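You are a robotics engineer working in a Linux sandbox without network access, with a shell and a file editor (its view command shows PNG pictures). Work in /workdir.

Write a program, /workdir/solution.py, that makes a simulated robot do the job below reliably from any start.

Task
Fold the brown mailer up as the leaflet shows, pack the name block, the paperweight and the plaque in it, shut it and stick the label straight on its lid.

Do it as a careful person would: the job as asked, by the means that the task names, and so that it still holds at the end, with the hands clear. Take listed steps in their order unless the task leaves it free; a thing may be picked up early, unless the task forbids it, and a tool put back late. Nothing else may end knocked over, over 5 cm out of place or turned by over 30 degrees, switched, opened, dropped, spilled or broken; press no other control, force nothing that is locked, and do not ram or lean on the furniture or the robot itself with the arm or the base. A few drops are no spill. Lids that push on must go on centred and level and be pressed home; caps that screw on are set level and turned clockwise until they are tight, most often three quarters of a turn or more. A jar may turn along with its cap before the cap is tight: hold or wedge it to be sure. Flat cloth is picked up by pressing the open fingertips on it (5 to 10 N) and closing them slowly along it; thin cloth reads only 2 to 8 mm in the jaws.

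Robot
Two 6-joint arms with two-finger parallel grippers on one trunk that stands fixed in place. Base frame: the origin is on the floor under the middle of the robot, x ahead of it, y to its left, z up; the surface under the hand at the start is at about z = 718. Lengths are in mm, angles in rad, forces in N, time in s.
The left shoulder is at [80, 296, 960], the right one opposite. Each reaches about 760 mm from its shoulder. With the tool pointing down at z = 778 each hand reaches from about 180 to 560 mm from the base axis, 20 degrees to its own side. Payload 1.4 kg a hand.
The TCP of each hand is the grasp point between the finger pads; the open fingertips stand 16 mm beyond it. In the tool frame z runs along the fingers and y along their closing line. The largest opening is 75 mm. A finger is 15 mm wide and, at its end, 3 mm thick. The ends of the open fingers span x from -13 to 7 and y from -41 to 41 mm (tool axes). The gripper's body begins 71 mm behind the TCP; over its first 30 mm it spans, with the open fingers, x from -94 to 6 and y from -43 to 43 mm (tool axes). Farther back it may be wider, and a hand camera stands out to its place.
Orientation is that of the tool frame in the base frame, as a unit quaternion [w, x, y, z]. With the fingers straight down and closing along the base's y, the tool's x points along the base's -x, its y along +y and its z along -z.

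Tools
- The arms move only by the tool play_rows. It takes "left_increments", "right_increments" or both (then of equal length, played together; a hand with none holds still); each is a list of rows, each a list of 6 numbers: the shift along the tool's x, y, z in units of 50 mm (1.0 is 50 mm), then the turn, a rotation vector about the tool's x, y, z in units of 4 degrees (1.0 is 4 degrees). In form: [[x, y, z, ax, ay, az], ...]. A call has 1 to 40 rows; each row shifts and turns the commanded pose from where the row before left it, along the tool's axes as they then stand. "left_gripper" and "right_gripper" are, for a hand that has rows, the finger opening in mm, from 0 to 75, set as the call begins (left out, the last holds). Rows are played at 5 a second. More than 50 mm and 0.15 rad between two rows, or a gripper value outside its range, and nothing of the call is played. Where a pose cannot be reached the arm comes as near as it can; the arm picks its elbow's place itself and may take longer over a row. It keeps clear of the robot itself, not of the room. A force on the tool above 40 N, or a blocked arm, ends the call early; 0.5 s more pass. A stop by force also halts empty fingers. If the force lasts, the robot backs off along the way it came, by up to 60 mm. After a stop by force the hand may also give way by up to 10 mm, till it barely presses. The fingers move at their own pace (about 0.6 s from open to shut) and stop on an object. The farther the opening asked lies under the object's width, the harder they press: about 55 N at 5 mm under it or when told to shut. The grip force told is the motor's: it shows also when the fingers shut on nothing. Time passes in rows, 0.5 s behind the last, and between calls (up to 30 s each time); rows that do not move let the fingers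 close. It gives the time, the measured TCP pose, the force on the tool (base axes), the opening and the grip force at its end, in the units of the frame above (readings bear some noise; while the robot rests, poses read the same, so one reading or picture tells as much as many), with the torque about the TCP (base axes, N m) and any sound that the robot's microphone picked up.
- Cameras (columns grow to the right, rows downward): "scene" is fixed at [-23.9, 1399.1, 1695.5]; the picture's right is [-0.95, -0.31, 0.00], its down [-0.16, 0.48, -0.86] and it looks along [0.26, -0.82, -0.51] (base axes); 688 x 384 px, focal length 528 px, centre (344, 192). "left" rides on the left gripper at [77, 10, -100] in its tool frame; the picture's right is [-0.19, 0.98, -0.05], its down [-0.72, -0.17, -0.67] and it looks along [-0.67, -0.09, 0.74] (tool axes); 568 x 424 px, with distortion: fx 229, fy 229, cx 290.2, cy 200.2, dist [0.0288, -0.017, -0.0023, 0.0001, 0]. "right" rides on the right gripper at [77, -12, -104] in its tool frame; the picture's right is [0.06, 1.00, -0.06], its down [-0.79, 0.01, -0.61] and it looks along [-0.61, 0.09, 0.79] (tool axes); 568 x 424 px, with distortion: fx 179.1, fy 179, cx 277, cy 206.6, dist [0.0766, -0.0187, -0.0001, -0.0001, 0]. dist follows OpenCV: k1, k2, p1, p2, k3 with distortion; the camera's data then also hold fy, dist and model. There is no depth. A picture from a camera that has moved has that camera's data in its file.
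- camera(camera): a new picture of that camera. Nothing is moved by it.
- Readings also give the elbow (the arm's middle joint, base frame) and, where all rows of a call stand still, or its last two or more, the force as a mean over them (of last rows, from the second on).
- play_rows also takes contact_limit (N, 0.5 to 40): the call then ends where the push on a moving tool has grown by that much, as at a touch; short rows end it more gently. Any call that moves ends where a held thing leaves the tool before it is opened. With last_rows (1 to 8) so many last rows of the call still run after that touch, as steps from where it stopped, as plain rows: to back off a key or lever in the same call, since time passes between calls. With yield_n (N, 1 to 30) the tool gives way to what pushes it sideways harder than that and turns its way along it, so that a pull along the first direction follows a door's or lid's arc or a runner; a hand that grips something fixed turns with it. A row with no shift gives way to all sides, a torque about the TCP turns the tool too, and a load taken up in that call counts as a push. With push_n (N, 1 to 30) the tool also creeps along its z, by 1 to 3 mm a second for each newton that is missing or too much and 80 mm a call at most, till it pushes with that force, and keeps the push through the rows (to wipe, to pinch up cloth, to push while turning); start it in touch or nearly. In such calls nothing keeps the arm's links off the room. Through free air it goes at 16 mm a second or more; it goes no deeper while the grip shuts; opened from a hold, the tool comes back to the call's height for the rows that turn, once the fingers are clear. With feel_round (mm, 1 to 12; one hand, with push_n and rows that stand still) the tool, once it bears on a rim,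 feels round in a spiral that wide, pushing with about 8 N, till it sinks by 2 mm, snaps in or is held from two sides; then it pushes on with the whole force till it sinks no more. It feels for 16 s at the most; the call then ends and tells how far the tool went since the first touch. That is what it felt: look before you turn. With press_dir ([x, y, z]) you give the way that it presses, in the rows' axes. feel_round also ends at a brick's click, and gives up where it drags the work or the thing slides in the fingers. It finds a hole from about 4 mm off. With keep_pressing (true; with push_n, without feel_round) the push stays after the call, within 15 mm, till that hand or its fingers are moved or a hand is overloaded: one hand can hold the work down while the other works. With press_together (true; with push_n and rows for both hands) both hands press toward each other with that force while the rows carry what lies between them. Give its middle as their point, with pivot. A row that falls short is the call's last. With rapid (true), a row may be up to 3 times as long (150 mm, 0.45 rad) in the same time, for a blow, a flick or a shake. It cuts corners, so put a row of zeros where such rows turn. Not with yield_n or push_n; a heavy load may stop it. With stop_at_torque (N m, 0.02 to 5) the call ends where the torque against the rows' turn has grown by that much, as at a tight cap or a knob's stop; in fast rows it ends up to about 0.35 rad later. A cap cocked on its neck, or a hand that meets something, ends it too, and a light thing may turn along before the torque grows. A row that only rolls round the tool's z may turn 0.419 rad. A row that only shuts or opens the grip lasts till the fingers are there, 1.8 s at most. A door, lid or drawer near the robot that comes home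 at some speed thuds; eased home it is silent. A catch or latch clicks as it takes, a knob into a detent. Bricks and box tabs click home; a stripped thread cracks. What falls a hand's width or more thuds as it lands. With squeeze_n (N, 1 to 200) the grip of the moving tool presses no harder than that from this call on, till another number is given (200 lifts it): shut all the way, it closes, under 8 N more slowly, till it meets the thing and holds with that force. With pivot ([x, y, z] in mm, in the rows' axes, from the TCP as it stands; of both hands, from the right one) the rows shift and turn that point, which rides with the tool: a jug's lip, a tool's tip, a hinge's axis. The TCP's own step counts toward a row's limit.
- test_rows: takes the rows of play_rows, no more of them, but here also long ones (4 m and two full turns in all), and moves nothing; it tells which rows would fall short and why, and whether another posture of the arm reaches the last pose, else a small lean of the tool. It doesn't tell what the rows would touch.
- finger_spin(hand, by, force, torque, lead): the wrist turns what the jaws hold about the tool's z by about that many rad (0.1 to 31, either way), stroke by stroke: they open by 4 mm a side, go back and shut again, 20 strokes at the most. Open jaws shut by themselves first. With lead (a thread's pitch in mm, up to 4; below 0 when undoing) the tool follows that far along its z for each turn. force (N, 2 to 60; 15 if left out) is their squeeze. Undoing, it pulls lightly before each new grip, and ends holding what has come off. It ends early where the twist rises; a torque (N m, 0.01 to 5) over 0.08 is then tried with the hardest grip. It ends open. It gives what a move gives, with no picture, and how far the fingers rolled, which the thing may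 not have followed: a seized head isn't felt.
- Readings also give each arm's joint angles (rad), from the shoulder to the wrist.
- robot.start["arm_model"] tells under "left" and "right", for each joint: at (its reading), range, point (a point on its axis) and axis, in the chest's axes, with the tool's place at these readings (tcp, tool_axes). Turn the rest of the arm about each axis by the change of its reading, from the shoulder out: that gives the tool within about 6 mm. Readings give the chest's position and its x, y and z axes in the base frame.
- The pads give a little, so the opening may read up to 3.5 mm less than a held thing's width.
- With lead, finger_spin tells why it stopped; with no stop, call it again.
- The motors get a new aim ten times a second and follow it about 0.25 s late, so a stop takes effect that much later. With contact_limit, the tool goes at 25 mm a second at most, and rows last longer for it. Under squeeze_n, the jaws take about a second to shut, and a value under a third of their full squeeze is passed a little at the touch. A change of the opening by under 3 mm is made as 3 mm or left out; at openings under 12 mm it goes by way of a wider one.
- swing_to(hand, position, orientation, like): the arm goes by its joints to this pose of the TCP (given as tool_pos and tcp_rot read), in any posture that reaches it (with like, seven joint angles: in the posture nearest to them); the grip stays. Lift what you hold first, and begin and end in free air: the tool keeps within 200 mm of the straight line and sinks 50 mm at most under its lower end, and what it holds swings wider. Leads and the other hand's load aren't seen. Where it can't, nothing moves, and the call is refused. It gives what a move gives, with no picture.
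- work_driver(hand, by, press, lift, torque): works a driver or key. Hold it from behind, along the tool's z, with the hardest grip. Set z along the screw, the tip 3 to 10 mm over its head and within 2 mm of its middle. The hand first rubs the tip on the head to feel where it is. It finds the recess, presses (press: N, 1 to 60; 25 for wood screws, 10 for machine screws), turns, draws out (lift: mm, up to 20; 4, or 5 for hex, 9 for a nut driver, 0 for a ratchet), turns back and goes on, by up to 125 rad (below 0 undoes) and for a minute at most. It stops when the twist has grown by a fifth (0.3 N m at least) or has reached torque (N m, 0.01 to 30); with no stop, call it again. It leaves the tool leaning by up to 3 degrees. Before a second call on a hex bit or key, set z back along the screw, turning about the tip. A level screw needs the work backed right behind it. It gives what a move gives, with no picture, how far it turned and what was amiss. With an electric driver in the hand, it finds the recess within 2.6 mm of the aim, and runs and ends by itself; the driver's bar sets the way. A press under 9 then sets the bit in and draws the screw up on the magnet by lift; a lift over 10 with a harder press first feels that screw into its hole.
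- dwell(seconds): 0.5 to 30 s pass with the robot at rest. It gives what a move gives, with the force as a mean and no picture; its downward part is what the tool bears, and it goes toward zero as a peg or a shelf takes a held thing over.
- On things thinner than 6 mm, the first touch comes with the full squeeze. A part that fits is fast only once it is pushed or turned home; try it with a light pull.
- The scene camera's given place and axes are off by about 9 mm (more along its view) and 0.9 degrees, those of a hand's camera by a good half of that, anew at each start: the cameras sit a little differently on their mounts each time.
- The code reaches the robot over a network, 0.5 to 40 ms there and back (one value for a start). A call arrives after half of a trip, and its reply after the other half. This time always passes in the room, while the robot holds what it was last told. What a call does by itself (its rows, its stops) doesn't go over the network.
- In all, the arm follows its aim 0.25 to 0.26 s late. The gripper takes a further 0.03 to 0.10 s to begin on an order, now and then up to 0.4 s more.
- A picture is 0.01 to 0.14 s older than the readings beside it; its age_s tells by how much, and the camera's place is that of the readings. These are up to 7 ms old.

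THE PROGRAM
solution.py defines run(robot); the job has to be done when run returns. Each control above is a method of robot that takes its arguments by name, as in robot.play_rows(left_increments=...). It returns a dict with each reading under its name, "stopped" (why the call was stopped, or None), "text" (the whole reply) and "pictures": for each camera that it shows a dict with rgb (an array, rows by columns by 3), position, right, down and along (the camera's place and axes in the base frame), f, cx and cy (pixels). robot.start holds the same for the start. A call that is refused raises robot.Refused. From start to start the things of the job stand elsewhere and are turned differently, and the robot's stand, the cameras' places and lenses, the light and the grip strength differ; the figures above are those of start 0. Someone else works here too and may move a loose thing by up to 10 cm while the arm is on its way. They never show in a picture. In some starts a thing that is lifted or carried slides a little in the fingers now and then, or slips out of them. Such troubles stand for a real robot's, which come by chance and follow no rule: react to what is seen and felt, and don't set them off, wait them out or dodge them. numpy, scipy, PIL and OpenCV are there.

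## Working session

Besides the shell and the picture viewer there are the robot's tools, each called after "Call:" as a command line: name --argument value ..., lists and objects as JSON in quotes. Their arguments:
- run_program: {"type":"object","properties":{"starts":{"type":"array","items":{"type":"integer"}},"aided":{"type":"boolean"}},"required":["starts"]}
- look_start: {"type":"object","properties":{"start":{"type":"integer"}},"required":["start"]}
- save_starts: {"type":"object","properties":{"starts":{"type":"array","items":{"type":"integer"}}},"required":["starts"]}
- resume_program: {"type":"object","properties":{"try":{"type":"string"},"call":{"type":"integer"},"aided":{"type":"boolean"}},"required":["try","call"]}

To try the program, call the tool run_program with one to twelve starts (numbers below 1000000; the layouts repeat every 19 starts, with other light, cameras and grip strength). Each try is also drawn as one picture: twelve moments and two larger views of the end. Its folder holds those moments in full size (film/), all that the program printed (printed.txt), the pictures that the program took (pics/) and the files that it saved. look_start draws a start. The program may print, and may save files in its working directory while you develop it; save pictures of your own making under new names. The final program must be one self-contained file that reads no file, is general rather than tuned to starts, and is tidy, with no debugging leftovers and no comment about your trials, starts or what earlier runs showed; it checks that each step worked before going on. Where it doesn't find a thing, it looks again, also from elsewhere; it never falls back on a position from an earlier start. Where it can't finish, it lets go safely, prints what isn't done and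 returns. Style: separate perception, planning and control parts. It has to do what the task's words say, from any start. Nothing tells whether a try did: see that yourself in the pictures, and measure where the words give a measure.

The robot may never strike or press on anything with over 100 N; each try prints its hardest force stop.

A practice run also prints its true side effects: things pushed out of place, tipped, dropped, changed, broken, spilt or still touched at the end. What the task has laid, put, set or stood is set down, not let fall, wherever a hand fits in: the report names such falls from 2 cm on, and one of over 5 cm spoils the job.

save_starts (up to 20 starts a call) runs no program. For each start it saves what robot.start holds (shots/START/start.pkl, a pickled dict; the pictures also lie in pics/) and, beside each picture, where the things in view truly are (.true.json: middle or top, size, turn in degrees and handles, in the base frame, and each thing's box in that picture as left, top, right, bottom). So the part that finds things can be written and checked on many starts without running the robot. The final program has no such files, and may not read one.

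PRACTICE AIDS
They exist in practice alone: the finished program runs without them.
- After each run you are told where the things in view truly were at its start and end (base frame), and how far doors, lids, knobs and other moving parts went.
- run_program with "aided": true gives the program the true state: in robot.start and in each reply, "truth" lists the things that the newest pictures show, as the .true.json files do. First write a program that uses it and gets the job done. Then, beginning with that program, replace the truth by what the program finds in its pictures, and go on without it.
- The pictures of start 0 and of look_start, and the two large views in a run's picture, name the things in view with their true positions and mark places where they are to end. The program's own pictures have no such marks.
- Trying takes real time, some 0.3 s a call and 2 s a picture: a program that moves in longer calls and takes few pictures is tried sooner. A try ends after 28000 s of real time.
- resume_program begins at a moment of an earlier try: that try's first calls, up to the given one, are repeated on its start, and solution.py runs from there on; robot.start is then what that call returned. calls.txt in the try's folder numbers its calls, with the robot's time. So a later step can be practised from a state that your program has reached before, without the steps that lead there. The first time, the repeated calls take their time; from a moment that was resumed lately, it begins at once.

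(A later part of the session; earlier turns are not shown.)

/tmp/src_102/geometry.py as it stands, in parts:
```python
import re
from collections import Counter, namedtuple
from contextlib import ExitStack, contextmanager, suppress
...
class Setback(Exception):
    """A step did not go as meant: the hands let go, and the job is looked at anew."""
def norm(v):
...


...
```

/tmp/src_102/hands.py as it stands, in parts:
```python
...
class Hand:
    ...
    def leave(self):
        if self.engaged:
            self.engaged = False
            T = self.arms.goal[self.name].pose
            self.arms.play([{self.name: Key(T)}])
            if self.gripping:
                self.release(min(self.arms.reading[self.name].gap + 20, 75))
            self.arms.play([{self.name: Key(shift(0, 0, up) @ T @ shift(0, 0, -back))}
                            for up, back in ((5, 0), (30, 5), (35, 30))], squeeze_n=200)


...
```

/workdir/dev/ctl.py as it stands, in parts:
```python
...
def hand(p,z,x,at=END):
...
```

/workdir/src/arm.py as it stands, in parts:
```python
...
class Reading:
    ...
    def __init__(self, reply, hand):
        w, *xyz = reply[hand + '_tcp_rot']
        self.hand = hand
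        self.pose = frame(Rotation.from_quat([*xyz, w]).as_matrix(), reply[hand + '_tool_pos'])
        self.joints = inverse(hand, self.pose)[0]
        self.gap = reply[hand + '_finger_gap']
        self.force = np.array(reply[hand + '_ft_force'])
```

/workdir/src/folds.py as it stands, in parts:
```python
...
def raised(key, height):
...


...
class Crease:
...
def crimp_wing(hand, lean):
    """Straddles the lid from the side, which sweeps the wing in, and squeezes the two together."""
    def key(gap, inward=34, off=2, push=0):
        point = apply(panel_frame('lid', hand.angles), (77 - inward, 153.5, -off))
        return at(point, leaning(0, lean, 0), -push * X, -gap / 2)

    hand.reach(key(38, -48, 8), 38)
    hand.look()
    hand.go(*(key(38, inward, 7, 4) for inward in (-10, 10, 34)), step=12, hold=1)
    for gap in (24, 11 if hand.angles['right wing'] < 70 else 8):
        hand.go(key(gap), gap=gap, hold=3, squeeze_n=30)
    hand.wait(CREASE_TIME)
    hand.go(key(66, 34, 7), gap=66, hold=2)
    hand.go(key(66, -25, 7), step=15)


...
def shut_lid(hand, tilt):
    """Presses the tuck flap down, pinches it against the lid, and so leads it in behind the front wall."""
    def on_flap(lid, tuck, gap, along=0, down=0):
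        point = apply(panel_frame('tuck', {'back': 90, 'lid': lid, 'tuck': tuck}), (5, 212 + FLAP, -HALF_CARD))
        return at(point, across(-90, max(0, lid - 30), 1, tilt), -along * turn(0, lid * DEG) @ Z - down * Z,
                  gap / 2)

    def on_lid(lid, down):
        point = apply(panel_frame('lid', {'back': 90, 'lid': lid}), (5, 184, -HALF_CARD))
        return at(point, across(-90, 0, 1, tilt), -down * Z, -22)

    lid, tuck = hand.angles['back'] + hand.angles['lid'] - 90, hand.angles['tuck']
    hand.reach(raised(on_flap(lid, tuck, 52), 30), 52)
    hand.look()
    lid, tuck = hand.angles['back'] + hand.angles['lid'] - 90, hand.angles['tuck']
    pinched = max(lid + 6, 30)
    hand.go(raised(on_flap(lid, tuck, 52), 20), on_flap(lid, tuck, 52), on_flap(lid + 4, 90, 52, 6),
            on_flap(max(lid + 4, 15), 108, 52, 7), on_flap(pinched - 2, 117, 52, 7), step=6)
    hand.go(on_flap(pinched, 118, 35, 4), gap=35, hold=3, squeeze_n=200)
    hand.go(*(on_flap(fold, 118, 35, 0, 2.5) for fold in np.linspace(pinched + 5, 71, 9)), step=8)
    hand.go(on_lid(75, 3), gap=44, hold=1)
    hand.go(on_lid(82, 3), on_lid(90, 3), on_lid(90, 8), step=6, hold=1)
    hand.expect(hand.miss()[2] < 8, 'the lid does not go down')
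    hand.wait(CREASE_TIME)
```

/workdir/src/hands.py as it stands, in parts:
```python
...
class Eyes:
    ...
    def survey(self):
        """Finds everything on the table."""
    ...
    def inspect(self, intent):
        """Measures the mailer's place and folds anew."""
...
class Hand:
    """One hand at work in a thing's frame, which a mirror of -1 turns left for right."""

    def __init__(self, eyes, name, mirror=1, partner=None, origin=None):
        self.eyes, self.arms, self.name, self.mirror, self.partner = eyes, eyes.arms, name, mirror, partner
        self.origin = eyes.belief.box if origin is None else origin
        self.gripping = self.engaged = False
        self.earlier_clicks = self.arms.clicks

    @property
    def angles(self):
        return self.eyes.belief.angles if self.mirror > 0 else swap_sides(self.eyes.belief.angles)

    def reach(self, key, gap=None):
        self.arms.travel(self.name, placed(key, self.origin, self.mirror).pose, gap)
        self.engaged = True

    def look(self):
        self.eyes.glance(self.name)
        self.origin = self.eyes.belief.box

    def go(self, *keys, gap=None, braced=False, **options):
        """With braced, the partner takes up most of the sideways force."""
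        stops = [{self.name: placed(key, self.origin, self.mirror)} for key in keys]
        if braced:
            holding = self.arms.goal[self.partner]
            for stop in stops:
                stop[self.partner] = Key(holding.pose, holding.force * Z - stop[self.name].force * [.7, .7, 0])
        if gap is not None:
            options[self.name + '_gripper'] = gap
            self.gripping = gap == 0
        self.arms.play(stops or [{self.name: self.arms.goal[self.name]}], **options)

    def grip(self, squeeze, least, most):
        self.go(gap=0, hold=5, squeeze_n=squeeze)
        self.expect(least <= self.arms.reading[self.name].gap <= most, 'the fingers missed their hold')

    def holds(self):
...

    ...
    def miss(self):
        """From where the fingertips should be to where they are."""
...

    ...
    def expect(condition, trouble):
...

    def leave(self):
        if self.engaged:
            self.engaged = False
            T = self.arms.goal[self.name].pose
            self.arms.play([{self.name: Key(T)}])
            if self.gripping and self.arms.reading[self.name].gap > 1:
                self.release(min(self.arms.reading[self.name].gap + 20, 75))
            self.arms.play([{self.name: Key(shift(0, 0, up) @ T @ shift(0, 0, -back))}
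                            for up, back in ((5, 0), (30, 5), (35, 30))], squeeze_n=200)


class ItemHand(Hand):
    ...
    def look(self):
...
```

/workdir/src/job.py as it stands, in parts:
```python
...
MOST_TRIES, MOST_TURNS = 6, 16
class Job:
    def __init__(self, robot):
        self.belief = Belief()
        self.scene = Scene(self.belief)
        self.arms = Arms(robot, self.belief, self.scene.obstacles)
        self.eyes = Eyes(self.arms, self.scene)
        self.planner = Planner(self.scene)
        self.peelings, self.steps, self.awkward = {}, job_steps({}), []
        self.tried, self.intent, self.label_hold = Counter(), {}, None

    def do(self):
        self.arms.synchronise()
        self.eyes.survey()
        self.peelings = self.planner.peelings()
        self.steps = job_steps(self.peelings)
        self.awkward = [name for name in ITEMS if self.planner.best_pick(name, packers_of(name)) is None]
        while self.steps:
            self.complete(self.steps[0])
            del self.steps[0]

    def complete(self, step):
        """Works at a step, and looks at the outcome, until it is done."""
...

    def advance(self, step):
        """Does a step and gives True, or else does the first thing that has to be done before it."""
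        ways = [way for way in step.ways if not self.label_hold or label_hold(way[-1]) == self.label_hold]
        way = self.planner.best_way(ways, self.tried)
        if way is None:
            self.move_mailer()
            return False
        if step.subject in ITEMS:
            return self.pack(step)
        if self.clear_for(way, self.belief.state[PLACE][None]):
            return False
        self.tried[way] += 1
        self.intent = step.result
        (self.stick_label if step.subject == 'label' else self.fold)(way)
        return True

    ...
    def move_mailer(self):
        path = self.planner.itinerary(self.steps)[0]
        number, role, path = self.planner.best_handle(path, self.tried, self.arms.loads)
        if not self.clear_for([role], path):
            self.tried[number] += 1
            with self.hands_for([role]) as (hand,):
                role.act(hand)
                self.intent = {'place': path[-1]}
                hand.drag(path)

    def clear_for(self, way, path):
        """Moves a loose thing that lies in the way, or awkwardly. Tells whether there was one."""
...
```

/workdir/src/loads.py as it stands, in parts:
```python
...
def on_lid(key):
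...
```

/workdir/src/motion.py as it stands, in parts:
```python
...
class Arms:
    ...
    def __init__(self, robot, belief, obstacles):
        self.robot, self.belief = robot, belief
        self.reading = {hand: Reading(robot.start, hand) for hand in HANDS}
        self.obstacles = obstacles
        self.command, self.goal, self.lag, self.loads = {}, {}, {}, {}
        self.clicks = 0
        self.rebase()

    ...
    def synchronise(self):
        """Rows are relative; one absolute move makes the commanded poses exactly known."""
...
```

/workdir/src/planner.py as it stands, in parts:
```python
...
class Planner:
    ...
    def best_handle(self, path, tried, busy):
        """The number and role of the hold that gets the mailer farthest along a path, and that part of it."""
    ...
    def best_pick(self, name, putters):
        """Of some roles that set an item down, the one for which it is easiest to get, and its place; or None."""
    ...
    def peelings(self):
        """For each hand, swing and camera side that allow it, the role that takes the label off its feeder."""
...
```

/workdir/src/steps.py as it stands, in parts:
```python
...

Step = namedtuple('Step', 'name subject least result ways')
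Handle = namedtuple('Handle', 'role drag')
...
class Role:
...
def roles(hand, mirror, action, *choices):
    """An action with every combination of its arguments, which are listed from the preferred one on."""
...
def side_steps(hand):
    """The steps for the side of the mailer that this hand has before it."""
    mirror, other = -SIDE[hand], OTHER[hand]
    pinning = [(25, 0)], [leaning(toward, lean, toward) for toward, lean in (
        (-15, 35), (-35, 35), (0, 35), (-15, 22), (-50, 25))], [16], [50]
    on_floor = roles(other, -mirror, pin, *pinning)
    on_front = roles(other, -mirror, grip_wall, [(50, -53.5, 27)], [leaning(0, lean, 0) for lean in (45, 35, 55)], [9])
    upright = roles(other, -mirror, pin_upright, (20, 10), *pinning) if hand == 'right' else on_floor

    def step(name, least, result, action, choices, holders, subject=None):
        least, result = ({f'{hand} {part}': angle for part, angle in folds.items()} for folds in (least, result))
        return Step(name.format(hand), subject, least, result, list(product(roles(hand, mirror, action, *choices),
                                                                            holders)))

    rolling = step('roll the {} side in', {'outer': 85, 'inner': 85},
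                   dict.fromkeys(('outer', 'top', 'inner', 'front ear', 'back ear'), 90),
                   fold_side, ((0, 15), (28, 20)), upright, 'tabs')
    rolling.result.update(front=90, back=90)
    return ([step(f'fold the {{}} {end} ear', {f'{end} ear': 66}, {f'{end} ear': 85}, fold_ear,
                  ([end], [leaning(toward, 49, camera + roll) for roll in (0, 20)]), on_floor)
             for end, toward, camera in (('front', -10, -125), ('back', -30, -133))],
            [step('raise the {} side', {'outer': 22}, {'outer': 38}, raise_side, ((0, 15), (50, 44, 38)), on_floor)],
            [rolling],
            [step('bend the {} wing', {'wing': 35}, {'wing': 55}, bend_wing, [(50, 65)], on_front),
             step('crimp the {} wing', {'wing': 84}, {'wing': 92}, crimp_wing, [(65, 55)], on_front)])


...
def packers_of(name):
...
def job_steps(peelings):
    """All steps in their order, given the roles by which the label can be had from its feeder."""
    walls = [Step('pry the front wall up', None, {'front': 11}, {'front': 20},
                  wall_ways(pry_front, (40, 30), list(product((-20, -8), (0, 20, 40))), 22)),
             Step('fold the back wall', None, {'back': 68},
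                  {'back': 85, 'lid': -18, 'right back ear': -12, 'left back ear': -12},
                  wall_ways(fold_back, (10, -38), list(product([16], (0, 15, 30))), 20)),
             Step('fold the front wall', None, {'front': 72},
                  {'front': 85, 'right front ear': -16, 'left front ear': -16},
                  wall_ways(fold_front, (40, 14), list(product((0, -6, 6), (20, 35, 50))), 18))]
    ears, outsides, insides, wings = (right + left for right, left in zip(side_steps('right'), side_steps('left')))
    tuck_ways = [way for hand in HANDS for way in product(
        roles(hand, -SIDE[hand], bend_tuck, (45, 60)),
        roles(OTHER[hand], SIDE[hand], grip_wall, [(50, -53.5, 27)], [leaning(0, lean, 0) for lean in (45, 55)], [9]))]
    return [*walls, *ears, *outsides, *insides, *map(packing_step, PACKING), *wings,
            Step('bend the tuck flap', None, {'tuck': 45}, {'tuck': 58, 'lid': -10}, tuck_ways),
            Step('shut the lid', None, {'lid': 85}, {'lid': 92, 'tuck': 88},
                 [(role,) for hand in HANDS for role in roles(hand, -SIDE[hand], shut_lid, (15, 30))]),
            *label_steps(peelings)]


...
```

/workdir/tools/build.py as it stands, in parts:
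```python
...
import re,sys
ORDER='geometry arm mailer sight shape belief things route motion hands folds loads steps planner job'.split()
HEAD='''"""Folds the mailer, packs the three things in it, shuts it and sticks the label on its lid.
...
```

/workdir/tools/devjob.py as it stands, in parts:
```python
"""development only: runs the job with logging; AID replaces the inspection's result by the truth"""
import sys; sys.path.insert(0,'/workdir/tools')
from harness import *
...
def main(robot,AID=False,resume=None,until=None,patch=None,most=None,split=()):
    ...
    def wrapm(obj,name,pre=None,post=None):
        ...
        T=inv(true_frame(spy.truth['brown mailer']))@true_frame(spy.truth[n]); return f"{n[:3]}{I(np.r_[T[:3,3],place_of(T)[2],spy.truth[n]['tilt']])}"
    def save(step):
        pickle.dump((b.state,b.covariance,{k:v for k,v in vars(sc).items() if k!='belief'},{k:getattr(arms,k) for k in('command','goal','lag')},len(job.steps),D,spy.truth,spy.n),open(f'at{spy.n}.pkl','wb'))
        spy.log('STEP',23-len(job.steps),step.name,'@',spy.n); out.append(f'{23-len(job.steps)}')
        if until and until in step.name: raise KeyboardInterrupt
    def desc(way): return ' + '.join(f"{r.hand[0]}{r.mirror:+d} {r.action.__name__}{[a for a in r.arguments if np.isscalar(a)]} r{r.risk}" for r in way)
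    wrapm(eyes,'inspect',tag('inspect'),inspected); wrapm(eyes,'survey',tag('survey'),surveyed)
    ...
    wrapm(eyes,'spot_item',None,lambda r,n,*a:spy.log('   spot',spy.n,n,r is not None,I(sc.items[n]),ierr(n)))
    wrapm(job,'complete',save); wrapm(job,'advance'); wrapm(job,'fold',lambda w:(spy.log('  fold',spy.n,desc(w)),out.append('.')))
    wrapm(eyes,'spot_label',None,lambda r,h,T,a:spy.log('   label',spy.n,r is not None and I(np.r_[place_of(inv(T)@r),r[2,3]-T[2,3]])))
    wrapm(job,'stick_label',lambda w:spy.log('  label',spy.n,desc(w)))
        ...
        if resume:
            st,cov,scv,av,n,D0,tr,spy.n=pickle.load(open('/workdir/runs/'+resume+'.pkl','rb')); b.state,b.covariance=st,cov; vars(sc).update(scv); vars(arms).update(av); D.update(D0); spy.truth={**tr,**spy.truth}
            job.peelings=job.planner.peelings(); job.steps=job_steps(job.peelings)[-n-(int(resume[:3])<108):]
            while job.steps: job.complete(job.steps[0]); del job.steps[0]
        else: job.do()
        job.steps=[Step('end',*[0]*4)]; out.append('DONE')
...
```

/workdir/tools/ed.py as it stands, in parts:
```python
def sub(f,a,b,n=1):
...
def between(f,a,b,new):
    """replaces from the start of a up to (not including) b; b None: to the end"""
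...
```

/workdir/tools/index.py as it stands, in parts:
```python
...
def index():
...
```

```bash
cd /workdir && cat > /tmp/e.py <<'EOF'
import sys; sys.path.insert(0,'/workdir/tools')
from ed import *
sub('arm',"""        self.force = np.array(reply[hand + '_ft_force'])""","""        self.gripping = self.gap > 1 and reply[hand + '_gripper_force'] > 15
        self.force = np.array(reply[hand + '_ft_force'])""")
sub('hands',"self.gripping = self.engaged = False","self.engaged = False")
sub('hands',"""    @property
    def angles(self):""","""    @property
    def reading(self):
        return self.arms.reading[self.name]

    @property
    def angles(self):""")
sub('hands',"            self.gripping = gap == 0\n","")
s=open('/workdir/src/hands.py').read()
i=s.index("    @property\n    def angles")
s=s[:i]+s[i:].replace("self.gripping and self.arms.reading[self.name].gap > 1:","self.gripping:").replace("self.arms.reading[self.name]","self.reading").replace("self.gripping","self.reading.gripping")
open('/workdir/src/hands.py','w').write(s)
sub('folds',"""    hand.reach(key(38, -48, 8), 38)
    hand.look()
    hand.go(*(key(38, inward, 7, 4) for inward in (-10, 10, 34)), step=12, hold=1)
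""","""    hand.reach(key(48, -48, 18), 48)
    hand.look()
    hand.go(key(48, -10, 17, 4), key(48, 3, 17, 4), step=12)
    hand.go(key(38, 6, 7, 4), gap=38, hold=1)
    hand.go(key(38, 34, 7, 4), step=12, hold=1)
""")
sub('folds',"""    hand.go(raised(on_flap(lid, tuck, 52), 20), on_flap(lid, tuck, 52), on_flap(lid + 4, 90, 52, 6),
            on_flap(max(lid + 4, 15), 108, 52, 7), on_flap(pinched - 2, 117, 52, 7), step=6)
    hand.go(on_flap(pinched, 118, 35, 4), gap=35, hold=3, squeeze_n=200)
""","""    hand.go(raised(on_flap(lid, tuck, 52), 20), on_flap(lid, tuck, 52), on_flap(lid + 4, 90, 52, 6),
            on_flap(max(lid + 4, 10), 102, 52, 7), step=6)
    hand.go(on_flap(max(lid + 4, 10), 102, 39, 7), gap=39, hold=2, squeeze_n=200)
    hand.go(on_flap(pinched - 2, 117, 39, 7), step=6)
    hand.go(on_flap(pinched, 118, 35, 4), gap=35, hold=3)
    hand.expect(not hand.holds(), 'the tuck flap has slipped from the fingertip')
""")
sub('folds',"""    hand.go(on_lid(75, 3), gap=44, hold=1)
""","""    hand.go(on_lid(75, 3), gap=44, hold=1)
    hand.expect(norm(hand.miss()) < 20, 'the lid does not follow')
""")
sub('steps',"Step = namedtuple('Step', 'name subject least result ways')","Step = namedtuple('Step', 'name subject least result ways needs', defaults=[()])")
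sub('steps',"""    return ([step(f'fold the {{}} {end} ear'""","""    bending = step('bend the {} wing', {'wing': 44}, {'wing': 55}, bend_wing, [(50, 65)], on_front)
    crimping = step('crimp the {} wing', {'wing': 84}, {'wing': 92}, crimp_wing, [(65, 55)], on_front)
    return ([step(f'fold the {{}} {end} ear'""")
sub('steps',"""            [rolling],
            [step('bend the {} wing', {'wing': 35}, {'wing': 55}, bend_wing, [(50, 65)], on_front),
             step('crimp the {} wing', {'wing': 84}, {'wing': 92}, crimp_wing, [(65, 55)], on_front)])
""","""            [rolling], [bending, crimping._replace(needs=[bending])])
""")
sub('steps',"""    return [*walls, *ears, *outsides, *insides, *map(packing_step, PACKING), *wings,
            Step('bend the tuck flap', None, {'tuck': 45}, {'tuck': 58, 'lid': -10}, tuck_ways),
            Step('shut the lid', None, {'lid': 85}, {'lid': 92, 'tuck': 88},
                 [(role,) for hand in HANDS for role in roles(hand, -SIDE[hand], shut_lid, (15, 30))]),
""","""    flaps = [*wings, Step('bend the tuck flap', None, {'tuck': 45}, {'tuck': 58, 'lid': -10}, tuck_ways)]
    return [*walls, *ears, *outsides, *insides, *map(packing_step, PACKING), *flaps,
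            Step('shut the lid', None, {'lid': 85}, {'lid': 92, 'tuck': 88},
                 [(role,) for hand in HANDS for role in roles(hand, -SIDE[hand], shut_lid, (15, 30))], flaps),
""")
between('job',"        self.tried, self.intent, self.label_hold","    def advance",'''        self.tried, self.went_through, self.troubles = Counter(), set(), set()
        self.intent, self.label_hold = {}, None

    def do(self):
        self.arms.synchronise()
        self.eyes.survey()
        self.peelings = self.planner.peelings()
        self.steps = job_steps(self.peelings)
        self.awkward = [name for name in ITEMS if self.planner.best_pick(name, packers_of(name)) is None]
        while self.steps:
            undone = [step for step in self.steps[0].needs if not self.achieved(step)]
            if self.achieved(self.steps[0]):
                del self.steps[0]
                self.troubles.clear()
            elif undone and self.belief.angles['lid'] < 30:
                self.steps[:0] = undone
            else:
                self.work_at(self.steps[0])

    def tries(self, step):
        return sum(self.tried[way] for way in step.ways)

    def achieved(self, step):
        """Folds are judged by the eye, more leniently after some tries; a subject also by the hand."""
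        leniency = 1 - .02 * max(self.tries(step) - 1, 0)
        felt = not step.subject or step.name in self.went_through or step.subject == 'tabs' and self.tries(step) > 3
        return felt and all(self.belief.angles[name] >= least * leniency for name, least in step.least.items())

    def work_at(self, step):
        """Does the next thing for a step, and looks at the outcome."""
        if self.tries(step) == MOST_TRIES or self.tried[step.name] == MOST_TURNS:
            raise Setback(f'could not {step.name}: {"; ".join(self.troubles) or "it does not stay as it should"}')
        self.tried[step.name] += 1
        self.intent = {}
        try:
            if self.advance(step):
                self.went_through.add(step.name)
        except Setback as setback:
            self.troubles.add(str(setback))
        self.eyes.inspect(self.intent)

''')
sub('job',"""        number, role, path = self.planner.best_handle(path, self.tried, self.arms.loads)
        if not self.clear_for([role], path):
            self.tried[number] += 1
""","""        used = self.used_handles[self.steps[0].name]
        number, role, path = self.planner.best_handle(path, used, self.arms.loads)
        if not self.clear_for([role], path):
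            used[number] += 1
""")
sub('job',"""        self.tried, self.went_through, self.troubles = Counter(), set(), set()
""","""        self.tried, self.used_handles = Counter(), defaultdict(Counter)
        self.went_through, self.troubles = set(), set()
""")
sub('geometry',"Counter,","Counter, defaultdict,")
f='/workdir/tools/devjob.py'
sub(f,"""    def save(step):
""","""    def save(step):
        if D.get('step')==step.name: return
        D['step']=step.name
""")
sub(f,"wrapm(job,'complete',save)","wrapm(job,'work_at',save)")
sub(f,"D.update(D0);","D.update(D0); D['step']=None;")
sub(f,"            while job.steps: job.complete(job.steps[0]); del job.steps[0]\n","            job.go_through_steps()\n")
sub('job',"""        while self.steps:
            undone""","""        self.go_through_steps()

    def go_through_steps(self):
        while self.steps:
            undone""")
EOF
python /tmp/e.py && sed -n 1,16p src/geometry.py && python tools/build.py /tmp/s.py && grep -n "reading" src/hands.py
```

```text
import re
from collections import Counter, defaultdict, namedtuple
from contextlib import ExitStack, contextmanager, suppress
from itertools import product

import cv2
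import numpy as np
from scipy import ndimage, optimize, spatial, special
from scipy.spatial.transform import Rotation

# ======================================================================================================
# Geometry (mm, N; angles in degrees, but joint angles and rotation vectors in rad)
# ======================================================================================================

DEG = np.pi / 180
X, Y, Z = np.eye(3)
2621 lines; long: 2 dups: []
170:    def reading(self):
171:        return self.arms.reading[self.name]
198:        self.expect(least <= self.reading.gap <= most, 'the fingers missed their hold')
201:        return self.reading.gripping and self.reading.gap > 10
210:        poses = level(path, 2 * self.reading.gripping) @ inv(level(path[0], 0)) @ held.pose
211:        tips = apply(poses, [fingertip(side * self.reading.gap / 2) for side in (-1, 1)])
217:            rise += 0 if self.reading.gripping else self.excess()
231:        return np.clip((self.reading.force + self.arms.goal[self.name].force)[2] * SOFTNESS, -4, 4)
251:            if self.reading.gripping:
252:                self.release(min(self.reading.gap + 20, 75))
```

```bash
cd /workdir && for r in runs/127_start* runs/108_start*; do n=$(grep "shut_lid\[" $r/log.txt | tail -1 | awk '{print $2}'); [ -n "$n" ] && (echo -n "$r "; awk -v n=$n '$1>n && $1<n+13' $r/fine.txt | grep -E "g(3[3-9]|4[0-9])" | head -3 | sed 's/F\[[^]]*\]//; s/ [lr]\[[^]]*\]//' | cut -c1-44 | tr '\n' '|'; echo); done
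```

```text
runs/127_start58 875 pl  d[-5,8,-3]  g33/3 t122|878 pl  d[-5,7,-4]  g34/4|879 pl  d[-5,1,-2]  g34/4 l72 t114 x424 y-39|
runs/127_start63 920 pl  d[0,9,-2]  g36/2 t129|921 pl  d[0,2,2]  g36/4 b91 l66 t126 x339|922 pl  d[0,5,0]  g44 l71 t103|
runs/127_start64 838 pl  d[0,7,-1]  g35 l26 t127 x433 y29|839 pl  d[-1,1,-1]  g35/3 l69 t124 x430|840 pl  d[-1,4,-1]  g44 l74 t101 x428|
runs/127_start67 884 pl  d[-1,9,-1]  g36/2 l24 t128 x428|885 pl  d[-2,2,2]  g36/4 l66 t126 x425|886 pl  d[-2,5,-2]  g44 l74 t102|
runs/127_start68 886 pl  d[-1,10,-1]  g35/2 b91 t119 x396|887 pl  d[0,0,0]  g36/3 l70 t110 x391|888 pl  d[0,7,1]  g44 f89 l73 t101|
runs/108_start59 1058 pl  d[10,17,39]  g34|1059 pl  d[12,9,14]  g35 b90 rw110 tilt9|1060 pl  d[-5,-1,-3]  g44 t97 x506 yaw-61 ti|
runs/108_start60 826 pl  d[-2,5,-1]  g35/2 l31 x426 y42 yaw-6|827 pl  d[-2,1,0]  g35/4 l70|828 pl  d[-2,5,-1]  g44 l74 t101|
runs/108_start61 878 pl  d[-5,9,-2]  g35/2 l28 t125|879 pl  d[-4,3,0]  g36/3 l70 t121 x365 y-22|880 pl  d[-4,5,-1]  g44 f89 l75 t101 x363 ya|
runs/108_start62 855 pl  d[1,10,-3]  g35/2 t131 x316 y1|856 pl  d[1,0,2]  g35/3 b91 l66 t128 x310|857 pl  d[-1,4,0]  g44 l70 t103|
```

Call:
run_program --starts '[76,78,79,80,81,84]' --aided true

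```text
start 76: the program ran to its end; ended at 2182 s after 944 calls; force stops 2, the hardest at 42 N; side effects: none; picture: runs/128_start76/film.png
truly, at the start (base frame, mm): brown mailer middle [348.0, 55.0, 719.0], turned -104.0 degrees; name block middle [280.0, 279.0, 727.0], turned -32.0 degrees; brown mailer inside top [352.0, 54.0, 721.0], turned -104.0 degrees; paperweight middle [506.0, 215.0, 726.0], turned 172.0 degrees; plaque middle [595.0, 267.0, 726.0], turned -151.0 degrees; label middle [557.0, -175.0, 793.0], turned -118.0 degrees; label feeder middle [595.0, -195.0, 755.0], turned -118.0 degrees; brown mailer right inner wall middle [304.0, -117.0, 719.0], turned to 0.0 degrees (shut 90.0, open 0.0); brown mailer right wall top middle [312.0, -88.0, 719.0], turned to 0.0 degrees (shut 90.0, open 0.0); brown mailer left inner wall middle [392.0, 226.0, 719.0], turned to 0.0 degrees (shut 90.0, open 0.0); brown mailer left front ear middle [298.0, 179.0, 719.0], turned to -0.0 degrees (shut 90.0, open 0.0); brown mailer right back ear middle [398.0, -70.0, 719.0], turned to 0.0 degrees (shut 90.0, open 0.0); brown mailer right lid wing middle [480.0, -79.0, 719.0], turned to 0.0 degrees (shut 90.0, open 0.0)
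truly, at the end (base frame, mm): label middle [365.0, 58.0, 774.0], turned -93.0 degrees; brown mailer left wall top middle [365.0, 165.0, 774.0], turned to 94.5 degrees (shut 90.0, open 0.0); brown mailer left outer wall middle [365.0, 168.0, 747.0], turned to 89.5 degrees (shut 90.0, open 0.0); brown mailer left lid wing middle [366.0, 156.0, 752.0], turned to 92.3 degrees (shut 90.0, open 0.0); brown mailer left inner wall middle [365.0, 161.0, 747.0], turned to 84.7 degrees (shut 90.0, open 0.0); brown mailer lid middle [363.0, 80.0, 772.0], turned to 91.4 degrees (shut 90.0, open 0.0); brown mailer front wall middle [309.0, 81.0, 746.0], turned to 89.3 degrees (shut 90.0, open 0.0); brown mailer tuck flap middle [312.0, 81.0, 746.0], turned to 88.1 degrees (shut 90.0, open 0.0); brown mailer back wall middle [416.0, 78.0, 747.0], turned to 91.1 degrees (shut 90.0, open 0.0); brown mailer right wall top middle [360.0, -5.0, 774.0], turned to 87.6 degrees (shut 90.0, open 0.0)
truly, parts that move: brown mailer right inner wall turns from 90 (shut) to 0 (open) degrees: 0 at the start, 0 to 112.3 on the way, 91.7 at the end; brown mailer right wall top turns from 90 (shut) to 0 (open) degrees: 0 at the start, 0 to 98.9 on the way, 87.6 at the end; brown mailer left inner wall turns from 90 (shut) to 0 (open) degrees: 0 at the start, 0 to 107.7 on the way, 84.7 at the end; brown mailer left front ear turns from 90 (shut) to 0 (open) degrees: -0 at the start, -26.3 to 154 on the way, 89.5 at the end; brown mailer right back ear turns from 90 (shut) to 0 (open) degrees: 0 at the start, -24.4 to 148.5 on the way, 89.5 at the end; brown mailer right lid wing turns from 90 (shut) to 0 (open) degrees: 0 at the start, -0.3 to 170.5 on the way, 101.5 at the end; brown mailer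 left wall top turns from 90 (shut) to 0 (open) degrees: 0 at the start, -0.2 to 108.8 on the way, 94.5 at the end; brown mailer left outer wall turns from 90 (shut) to 0 (open) degrees: -0 at the start, -0 to 90.5 on the way, 89.5 at the end

start 78: the program ran to its end; ended at 2623 s after 1120 calls; force stops 5, the hardest at 53 N; side effects: none; picture: runs/128_start78/film.png
truly, at the start (base frame, mm): brown mailer middle [346.0, 165.0, 723.0], turned -51.0 degrees; name block middle [196.0, 552.0, 731.0], turned 126.0 degrees; brown mailer inside top [349.0, 167.0, 725.0], turned -51.0 degrees; paperweight middle [304.0, 385.0, 730.0], turned -175.0 degrees; plaque middle [305.0, 564.0, 730.0], turned 176.0 degrees; label middle [355.0, -132.0, 797.0], turned -42.0 degrees; brown mailer left inner wall middle [236.0, 303.0, 723.0], turned to 0.0 degrees (shut 90.0, open 0.0); brown mailer left wall top middle [254.0, 280.0, 723.0], turned to 0.0 degrees (shut 90.0, open 0.0); brown mailer left outer wall middle [274.0, 255.0, 723.0], turned to -0.0 degrees (shut 90.0, open 0.0); brown mailer left back ear middle [341.0, 299.0, 723.0], turned to 0.0 degrees (shut 90.0, open 0.0); brown mailer front wall middle [283.0, 114.0, 723.0], turned to 0.0 degrees (shut 90.0, open 0.0); brown mailer right front ear middle [351.0, 30.0, 723.0], turned to -0.0 degrees (shut 90.0, open 0.0); brown mailer left lid wing middle [412.0, 341.0, 723.0], turned to 0.0 degrees (shut 90.0, open 0.0); brown mailer left front ear middle [216.0, 200.0, 723.0], turned to -0.0 degrees (shut 90.0, open 0.0); label feeder middle [384.0, -100.0, 759.0], turned -42.0 degrees; brown mailer right outer wall middle [418.0, 74.0, 723.0], turned to -0.0 degrees (shut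 90.0, open 0.0)
truly, at the end (base frame, mm): brown mailer inside top [485.0, 107.0, 725.0], turned -60.0 degrees; label middle [362.0, -129.0, 797.0], turned -43.0 degrees; brown mailer left wall top middle [440.0, 179.0, 778.0], turned to 91.4 degrees (shut 90.0, open 0.0); brown mailer left outer wall middle [438.0, 182.0, 751.0], turned to 89.5 degrees (shut 90.0, open 0.0); brown mailer left inner wall middle [442.0, 175.0, 751.0], turned to 87.9 degrees (shut 90.0, open 0.0); brown mailer left lid wing middle [446.0, 168.0, 756.0], turned to 102.1 degrees (shut 90.0, open 0.0); label feeder middle [384.0, -100.0, 759.0], turned -41.0 degrees; brown mailer lid middle [482.0, 105.0, 776.0], turned to 91.2 degrees (shut 90.0, open 0.0); brown mailer front wall middle [435.0, 78.0, 750.0], turned to 89.1 degrees (shut 90.0, open 0.0); brown mailer tuck flap middle [438.0, 79.0, 750.0], turned to 88.4 degrees (shut 90.0, open 0.0); brown mailer back wall middle [528.0, 131.0, 751.0], turned to 91.4 degrees (shut 90.0, open 0.0)
truly, parts that move: brown mailer left inner wall turns from 90 (shut) to 0 (open) degrees: 0 at the start, 0 to 106.5 on the way, 87.9 at the end; brown mailer left wall top turns from 90 (shut) to 0 (open) degrees: 0 at the start, 0 to 105.4 on the way, 91.4 at the end; brown mailer left outer wall turns from 90 (shut) to 0 (open) degrees: -0 at the start, -0 to 90.5 on the way, 89.5 at the end; brown mailer left back ear turns from 90 (shut) to 0 (open) degrees: 0 at the start, -33.2 to 146.2 on the way, 89.5 at the end; brown mailer front wall turns from 90 (shut) to 0 (open) degrees: 0 at the start, 0 to 146.4 on the way, 89.1 at the end; brown mailer right front ear turns from 90 (shut) to 0 (open) degrees: -0 at the start, -27.9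 to 149.8 on the way, 89.5 at the end; brown mailer left lid wing turns from 90 (shut) to 0 (open) degrees: 0 at the start, -0.5 to 171.5 on the way, 102.1 at the end; brown mailer left front ear turns from 90 (shut) to 0 (open) degrees: -0 at the start, -27.9 to 153 on the way, 89.5 at the end

start 79: the program ran to its end; ended at 2398 s after 1038 calls; force stops 1, the hardest at 40 N; side effects: none; picture: runs/128_start79/film.png
truly, at the start (base frame, mm): brown mailer middle [435.0, -40.0, 731.0], turned -28.0 degrees; name block middle [375.0, 213.0, 738.0], turned 95.0 degrees; brown mailer inside top [437.0, -36.0, 732.0], turned -28.0 degrees; paperweight middle [597.0, 316.0, 737.0], turned -91.0 degrees; plaque middle [504.0, 346.0, 737.0], turned 166.0 degrees; label middle [477.0, -305.0, 805.0], turned -62.0 degrees; label feeder middle [515.0, -284.0, 767.0], turned -62.0 degrees; brown mailer right front ear middle [494.0, -160.0, 731.0], turned to -0.0 degrees (shut 90.0, open 0.0); brown mailer front wall middle [398.0, -111.0, 731.0], turned to 0.0 degrees (shut 90.0, open 0.0)
truly, at the end (base frame, mm): label middle [444.0, 28.0, 785.0], turned -63.0 degrees; brown mailer left wall top middle [394.0, 121.0, 786.0], turned to 94.3 degrees (shut 90.0, open 0.0); label feeder middle [515.0, -285.0, 767.0], turned -62.0 degrees; brown mailer left outer wall middle [393.0, 124.0, 759.0], turned to 89.5 degrees (shut 90.0, open 0.0); brown mailer left inner wall middle [396.0, 118.0, 758.0], turned to 84.9 degrees (shut 90.0, open 0.0); brown mailer left lid wing middle [400.0, 111.0, 764.0], turned to 100.4 degrees (shut 90.0, open 0.0); brown mailer lid middle [434.0, 45.0, 784.0], turned to 91.5 degrees (shut 90.0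, open 0.0); brown mailer front wall middle [385.0, 21.0, 758.0], turned to 89.3 degrees (shut 90.0, open 0.0); brown mailer tuck flap middle [388.0, 22.0, 757.0], turned to 88.0 degrees (shut 90.0, open 0.0); brown mailer back wall middle [480.0, 70.0, 759.0], turned to 91.1 degrees (shut 90.0, open 0.0)
truly, parts that move: brown mailer right front ear turns from 90 (shut) to 0 (open) degrees: -0 at the start, -28.1 to 150.3 on the way, 89.5 at the end; brown mailer front wall turns from 90 (shut) to 0 (open) degrees: 0 at the start, 0 to 146.9 on the way, 89.3 at the end; brown mailer left lid wing turns from 90 (shut) to 0 (open) degrees: 0 at the start, 0 to 168.6 on the way, 100.4 at the end; brown mailer left back ear turns from 90 (shut) to 0 (open) degrees: 0 at the start, -37.7 to 149.5 on the way, 89.5 at the end; brown mailer left inner wall turns from 90 (shut) to 0 (open) degrees: 0 at the start, 0 to 109.9 on the way, 84.9 at the end; brown mailer left wall top turns from 90 (shut) to 0 (open) degrees: 0 at the start, 0 to 107 on the way, 94.3 at the end; brown mailer left outer wall turns from 90 (shut) to 0 (open) degrees: -0 at the start, -0 to 90.5 on the way, 89.5 at the end; brown mailer tuck flap turns from 90 (shut) to 0 (open) degrees: -0 at the start, -3.1 to 116.9 on the way, 88 at the end

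start 80: the program ran to its end; ended at 2272 s after 966 calls; force stops 0; side effects: none; picture: runs/128_start80/film.png
truly, at the start (base frame, mm): brown mailer middle [338.0, 125.0, 726.0], turned -86.0 degrees; name block middle [283.0, 359.0, 733.0], turned -179.0 degrees; brown mailer inside top [342.0, 126.0, 727.0], turned -86.0 degrees; paperweight middle [490.0, 408.0, 732.0], turned 7.0 degrees; plaque middle [638.0, 377.0, 732.0], turned -77.0 degrees; label middle [514.0, -128.0, 800.0], turned -102.0 degrees; brown mailer right front ear middle [267.0, 11.0, 726.0], turned to -0.0 degrees (shut 90.0, open 0.0); brown mailer left wall top middle [327.0, 272.0, 726.0], turned to 0.0 degrees (shut 90.0, open 0.0); brown mailer left inner wall middle [325.0, 302.0, 726.0], turned to 0.0 degrees (shut 90.0, open 0.0); brown mailer left outer wall middle [329.0, 241.0, 726.0], turned to -0.0 degrees (shut 90.0, open 0.0); brown mailer right outer wall middle [347.0, 10.0, 726.0], turned to -0.0 degrees (shut 90.0, open 0.0); brown mailer left front ear middle [251.0, 227.0, 726.0], turned to -0.0 degrees (shut 90.0, open 0.0); brown mailer front wall middle [258.0, 119.0, 726.0], turned to 0.0 degrees (shut 90.0, open 0.0); brown mailer right wall top middle [350.0, -21.0, 726.0], turned to 0.0 degrees (shut 90.0, open 0.0); brown mailer right inner wall middle [352.0, -51.0, 726.0], turned to 0.0 degrees (shut 90.0, open 0.0); brown mailer left back ear middle [409.0, 239.0, 726.0], turned to 0.0 degrees (shut 90.0, open 0.0)
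truly, at the end (base frame, mm): brown mailer inside top [368.0, -40.0, 727.0], turned -81.0 degrees; label middle [370.0, -60.0, 781.0], turned -80.0 degrees; brown mailer right wall top middle [378.0, -124.0, 781.0], turned to 90.0 degrees (shut 90.0, open 0.0); brown mailer right outer wall middle [378.0, -128.0, 754.0], turned to 89.5 degrees (shut 90.0, open 0.0); brown mailer right inner wall middle [377.0, -120.0, 754.0], turned to 89.3 degrees (shut 90.0, open 0.0); brown mailer right lid wing middle [376.0, -113.0, 759.0], turned to 100.0 degrees (shut 90.0, open 0.0); brown mailer left wall top middle [350.0, 44.0, 781.0], turned to 93.4 degrees (shut 90.0, open 0.0); brown mailer front wall middle [311.0, -49.0, 753.0], turned to 89.3 degrees (shut 90.0, open 0.0); brown mailer lid middle [365.0, -40.0, 779.0], turned to 91.4 degrees (shut 90.0, open 0.0); brown mailer tuck flap middle [314.0, -48.0, 752.0], turned to 88.2 degrees (shut 90.0, open 0.0); brown mailer left outer wall middle [350.0, 47.0, 754.0], turned to 89.5 degrees (shut 90.0, open 0.0); brown mailer left inner wall middle [351.0, 40.0, 754.0], turned to 85.8 degrees (shut 90.0, open 0.0); brown mailer left lid wing middle [353.0, 34.0, 759.0], turned to 96.4 degrees (shut 90.0, open 0.0)
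truly, parts that move: brown mailer right front ear turns from 90 (shut) to 0 (open) degrees: -0 at the start, -37 to 150.2 on the way, 89.5 at the end; brown mailer left wall top turns from 90 (shut) to 0 (open) degrees: 0 at the start, 0 to 105.7 on the way, 93.4 at the end; brown mailer left inner wall turns from 90 (shut) to 0 (open) degrees: 0 at the start, 0 to 109.6 on the way, 85.8 at the end; brown mailer left outer wall turns from 90 (shut) to 0 (open) degrees: -0 at the start, -0 to 90.5 on the way, 89.5 at the end; brown mailer right outer wall turns from 90 (shut) to 0 (open) degrees: -0 at the start, -0 to 90.7 on the way, 89.5 at the end; brown mailer left front ear turns from 90 (shut) to 0 (open) degrees: -0 at the start, -37 to 153.2 on the way, 89.5 at the end; brown mailer front wall turns from 90 (shut) to 0 (open) degrees: 0 at the start, 0 to 148.8 on the way, 89.3 at the end; brown mailer right wall top turns from 90 (shut) to 0 (open) degrees: 0 at the start, -0.2 to 102.2 on the way, 90 at the end

start 81: the program ran to its end; ended at 2104 s after 913 calls; force stops 2, the hardest at 40 N; side effects: none; picture: runs/128_start81/film.png
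truly, at the start (base frame, mm): brown mailer middle [424.0, 35.0, 727.0], turned -129.0 degrees; name block middle [550.0, 259.0, 735.0], turned -27.0 degrees; brown mailer inside top [427.0, 32.0, 729.0], turned -129.0 degrees; paperweight middle [452.0, 266.0, 734.0], turned 74.0 degrees; plaque middle [659.0, 201.0, 734.0], turned -131.0 degrees; label middle [504.0, -354.0, 801.0], turned -87.0 degrees; brown mailer left front ear middle [430.0, 169.0, 727.0], turned to -0.0 degrees (shut 90.0, open 0.0); brown mailer front wall middle [361.0, 85.0, 727.0], turned to 0.0 degrees (shut 90.0, open 0.0); brown mailer right inner wall middle [313.0, -104.0, 727.0], turned to 0.0 degrees (shut 90.0, open 0.0); brown mailer right wall top middle [332.0, -80.0, 727.0], turned to 0.0 degrees (shut 90.0, open 0.0); brown mailer left outer wall middle [497.0, 125.0, 727.0], turned to -0.0 degrees (shut 90.0, open 0.0); brown mailer right front ear middle [294.0, 0.0, 727.0], turned to -0.0 degrees (shut 90.0, open 0.0); brown mailer right outer wall middle [352.0, -56.0, 727.0], turned to -0.0 degrees (shut 90.0, open 0.0); brown mailer left wall top middle [516.0, 149.0, 727.0], turned to 0.0 degrees (shut 90.0, open 0.0); brown mailer left inner wall middle [535.0, 173.0, 727.0], turned to 0.0 degrees (shut 90.0, open 0.0); brown mailer right back ear middle [419.0, -100.0, 727.0], turned to 0.0 degrees (shut 90.0, open 0.0)
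truly, at the end (base frame, mm): brown mailer inside top [407.0, -12.0, 729.0], turned -70.0 degrees; label middle [411.0, -32.0, 782.0], turned -71.0 degrees; label feeder middle [547.0, -352.0, 763.0], turned -87.0 degrees; brown mailer right wall top middle [432.0, -94.0, 782.0], turned to 88.1 degrees (shut 90.0, open 0.0); brown mailer left wall top middle [375.0, 67.0, 782.0], turned to 91.3 degrees (shut 90.0, open 0.0); brown mailer right outer wall middle [433.0, -97.0, 755.0], turned to 89.5 degrees (shut 90.0, open 0.0); brown mailer right inner wall middle [431.0, -90.0, 756.0], turned to 91.1 degrees (shut 90.0, open 0.0); brown mailer right lid wing middle [429.0, -82.0, 760.0], turned to 101.5 degrees (shut 90.0, open 0.0); brown mailer left outer wall middle [373.0, 70.0, 755.0], turned to 89.5 degrees (shut 90.0, open 0.0); brown mailer left inner wall middle [376.0, 63.0, 755.0], turned to 88.0 degrees (shut 90.0, open 0.0); brown mailer left lid wing middle [379.0, 56.0, 760.0], turned to 100.4 degrees (shut 90.0, open 0.0); brown mailer front wall middle [353.0, -32.0, 754.0], turned to 89.4 degrees (shut 90.0, open 0.0); brown mailer tuck flap middle [356.0, -31.0, 754.0], turned to 88.0 degrees (shut 90.0, open 0.0); brown mailer lid middle [404.0, -13.0, 780.0], turned to 91.5 degrees (shut 90.0, open 0.0)
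truly, parts that move: brown mailer left front ear turns from 90 (shut) to 0 (open) degrees: -0 at the start, -27.9 to 154.5 on the way, 89.5 at the end; brown mailer front wall turns from 90 (shut) to 0 (open) degrees: 0 at the start, 0 to 146.8 on the way, 89.4 at the end; brown mailer right inner wall turns from 90 (shut) to 0 (open) degrees: 0 at the start, 0 to 111.6 on the way, 91.1 at the end; brown mailer right wall top turns from 90 (shut) to 0 (open) degrees: 0 at the start, 0 to 107.3 on the way, 88.1 at the end; brown mailer left outer wall turns from 90 (shut) to 0 (open) degrees: -0 at the start, -0 to 90.5 on the way, 89.5 at the end; brown mailer right front ear turns from 90 (shut) to 0 (open) degrees: -0 at the start, -27.9 to 143.9 on the way, 89.5 at the end; brown mailer right outer wall turns from 90 (shut) to 0 (open) degrees: -0 at the start, -0 to 90.5 on the way, 89.5 at the end; brown mailer left wall top turns from 90 (shut) to 0 (open) degrees: 0 at the start, 0 to 106.1 on the way, 91.3 at the end

start 84: the program ran to its end; ended at 2021 s after 898 calls; force stops 2, the hardest at 40 N; side effects: none; picture: runs/128_start84/film.png
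truly, at the start (base frame, mm): brown mailer middle [458.0, 58.0, 726.0], turned 168.0 degrees; name block middle [267.0, 302.0, 733.0], turned 65.0 degrees; brown mailer inside top [457.0, 54.0, 727.0], turned 168.0 degrees; paperweight middle [361.0, 422.0, 732.0], turned -68.0 degrees; plaque middle [478.0, 274.0, 732.0], turned -171.0 degrees; label middle [549.0, -261.0, 800.0], turned -78.0 degrees; brown mailer right lid wing middle [330.0, -80.0, 726.0], turned to 0.0 degrees (shut 90.0, open 0.0); brown mailer right back ear middle [335.0, 2.0, 726.0], turned to 0.0 degrees (shut 90.0, open 0.0); brown mailer lid middle [425.0, -99.0, 726.0], turned to -0.0 degrees (shut 90.0, open 0.0); brown mailer right front ear middle [368.0, 158.0, 726.0], turned to -0.0 degrees (shut 90.0, open 0.0); brown mailer back wall middle [441.0, -21.0, 726.0], turned to -0.0 degrees (shut 90.0, open 0.0); brown mailer tuck flap middle [410.0, -173.0, 726.0], turned to -0.0 degrees (shut 90.0, open 0.0); brown mailer right outer wall middle [344.0, 82.0, 726.0], turned to -0.0 degrees (shut 90.0, open 0.0); brown mailer right wall top middle [314.0, 88.0, 726.0], turned to 0.0 degrees (shut 90.0, open 0.0); brown mailer right inner wall middle [284.0, 94.0, 726.0], turned to 0.0 degrees (shut 90.0, open 0.0); brown mailer front wall middle [474.0, 137.0, 726.0], turned to 0.0 degrees (shut 90.0, open 0.0)
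truly, at the end (base frame, mm): brown mailer inside top [386.0, -35.0, 727.0], turned -71.0 degrees; label middle [390.0, -54.0, 780.0], turned -71.0 degrees; brown mailer right wall top middle [410.0, -117.0, 781.0], turned to 91.8 degrees (shut 90.0, open 0.0); brown mailer right outer wall middle [411.0, -121.0, 754.0], turned to 89.5 degrees (shut 90.0, open 0.0); brown mailer right inner wall middle [409.0, -114.0, 754.0], turned to 87.5 degrees (shut 90.0, open 0.0); brown mailer right lid wing middle [406.0, -105.0, 759.0], turned to 102.4 degrees (shut 90.0, open 0.0); brown mailer left wall top middle [355.0, 44.0, 781.0], turned to 88.4 degrees (shut 90.0, open 0.0); brown mailer front wall middle [331.0, -54.0, 753.0], turned to 89.4 degrees (shut 90.0, open 0.0); brown mailer tuck flap middle [334.0, -53.0, 752.0], turned to 88.0 degrees (shut 90.0, open 0.0); brown mailer left outer wall middle [353.0, 47.0, 754.0], turned to 89.5 degrees (shut 90.0, open 0.0); brown mailer lid middle [383.0, -37.0, 778.0], turned to 91.5 degrees (shut 90.0, open 0.0); brown mailer left inner wall middle [356.0, 40.0, 754.0], turned to 90.8 degrees (shut 90.0, open 0.0); brown mailer left lid wing middle [359.0, 33.0, 759.0], turned to 99.1 degrees (shut 90.0, open 0.0); label feeder middle [591.0, -252.0, 762.0], turned -78.0 degrees
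truly, parts that move: brown mailer right lid wing turns from 90 (shut) to 0 (open) degrees: 0 at the start, -0.2 to 172 on the way, 102.4 at the end; brown mailer right back ear turns from 90 (shut) to 0 (open) degrees: 0 at the start, -45.5 to 148.5 on the way, 89.5 at the end; brown mailer lid turns from 90 (shut) to 0 (open) degrees: -0 at the start, -42 to 91.5 on the way, 91.5 at the end; brown mailer right front ear turns from 90 (shut) to 0 (open) degrees: -0 at the start, -24 to 147.9 on the way, 89.5 at the end; brown mailer back wall turns from 90 (shut) to 0 (open) degrees: -0 at the start, -0 to 150.9 on the way, 91.1 at the end; brown mailer tuck flap turns from 90 (shut) to 0 (open) degrees: -0 at the start, -1.4 to 116.6 on the way, 88 at the end; brown mailer right outer wall turns from 90 (shut) to 0 (open) degrees: -0 at the start, -0 to 90.5 on the way, 89.5 at the end; brown mailer right wall top turns from 90 (shut) to 0 (open) degrees: 0 at the start, 0 to 106.5 on the way, 91.8 at the end
```

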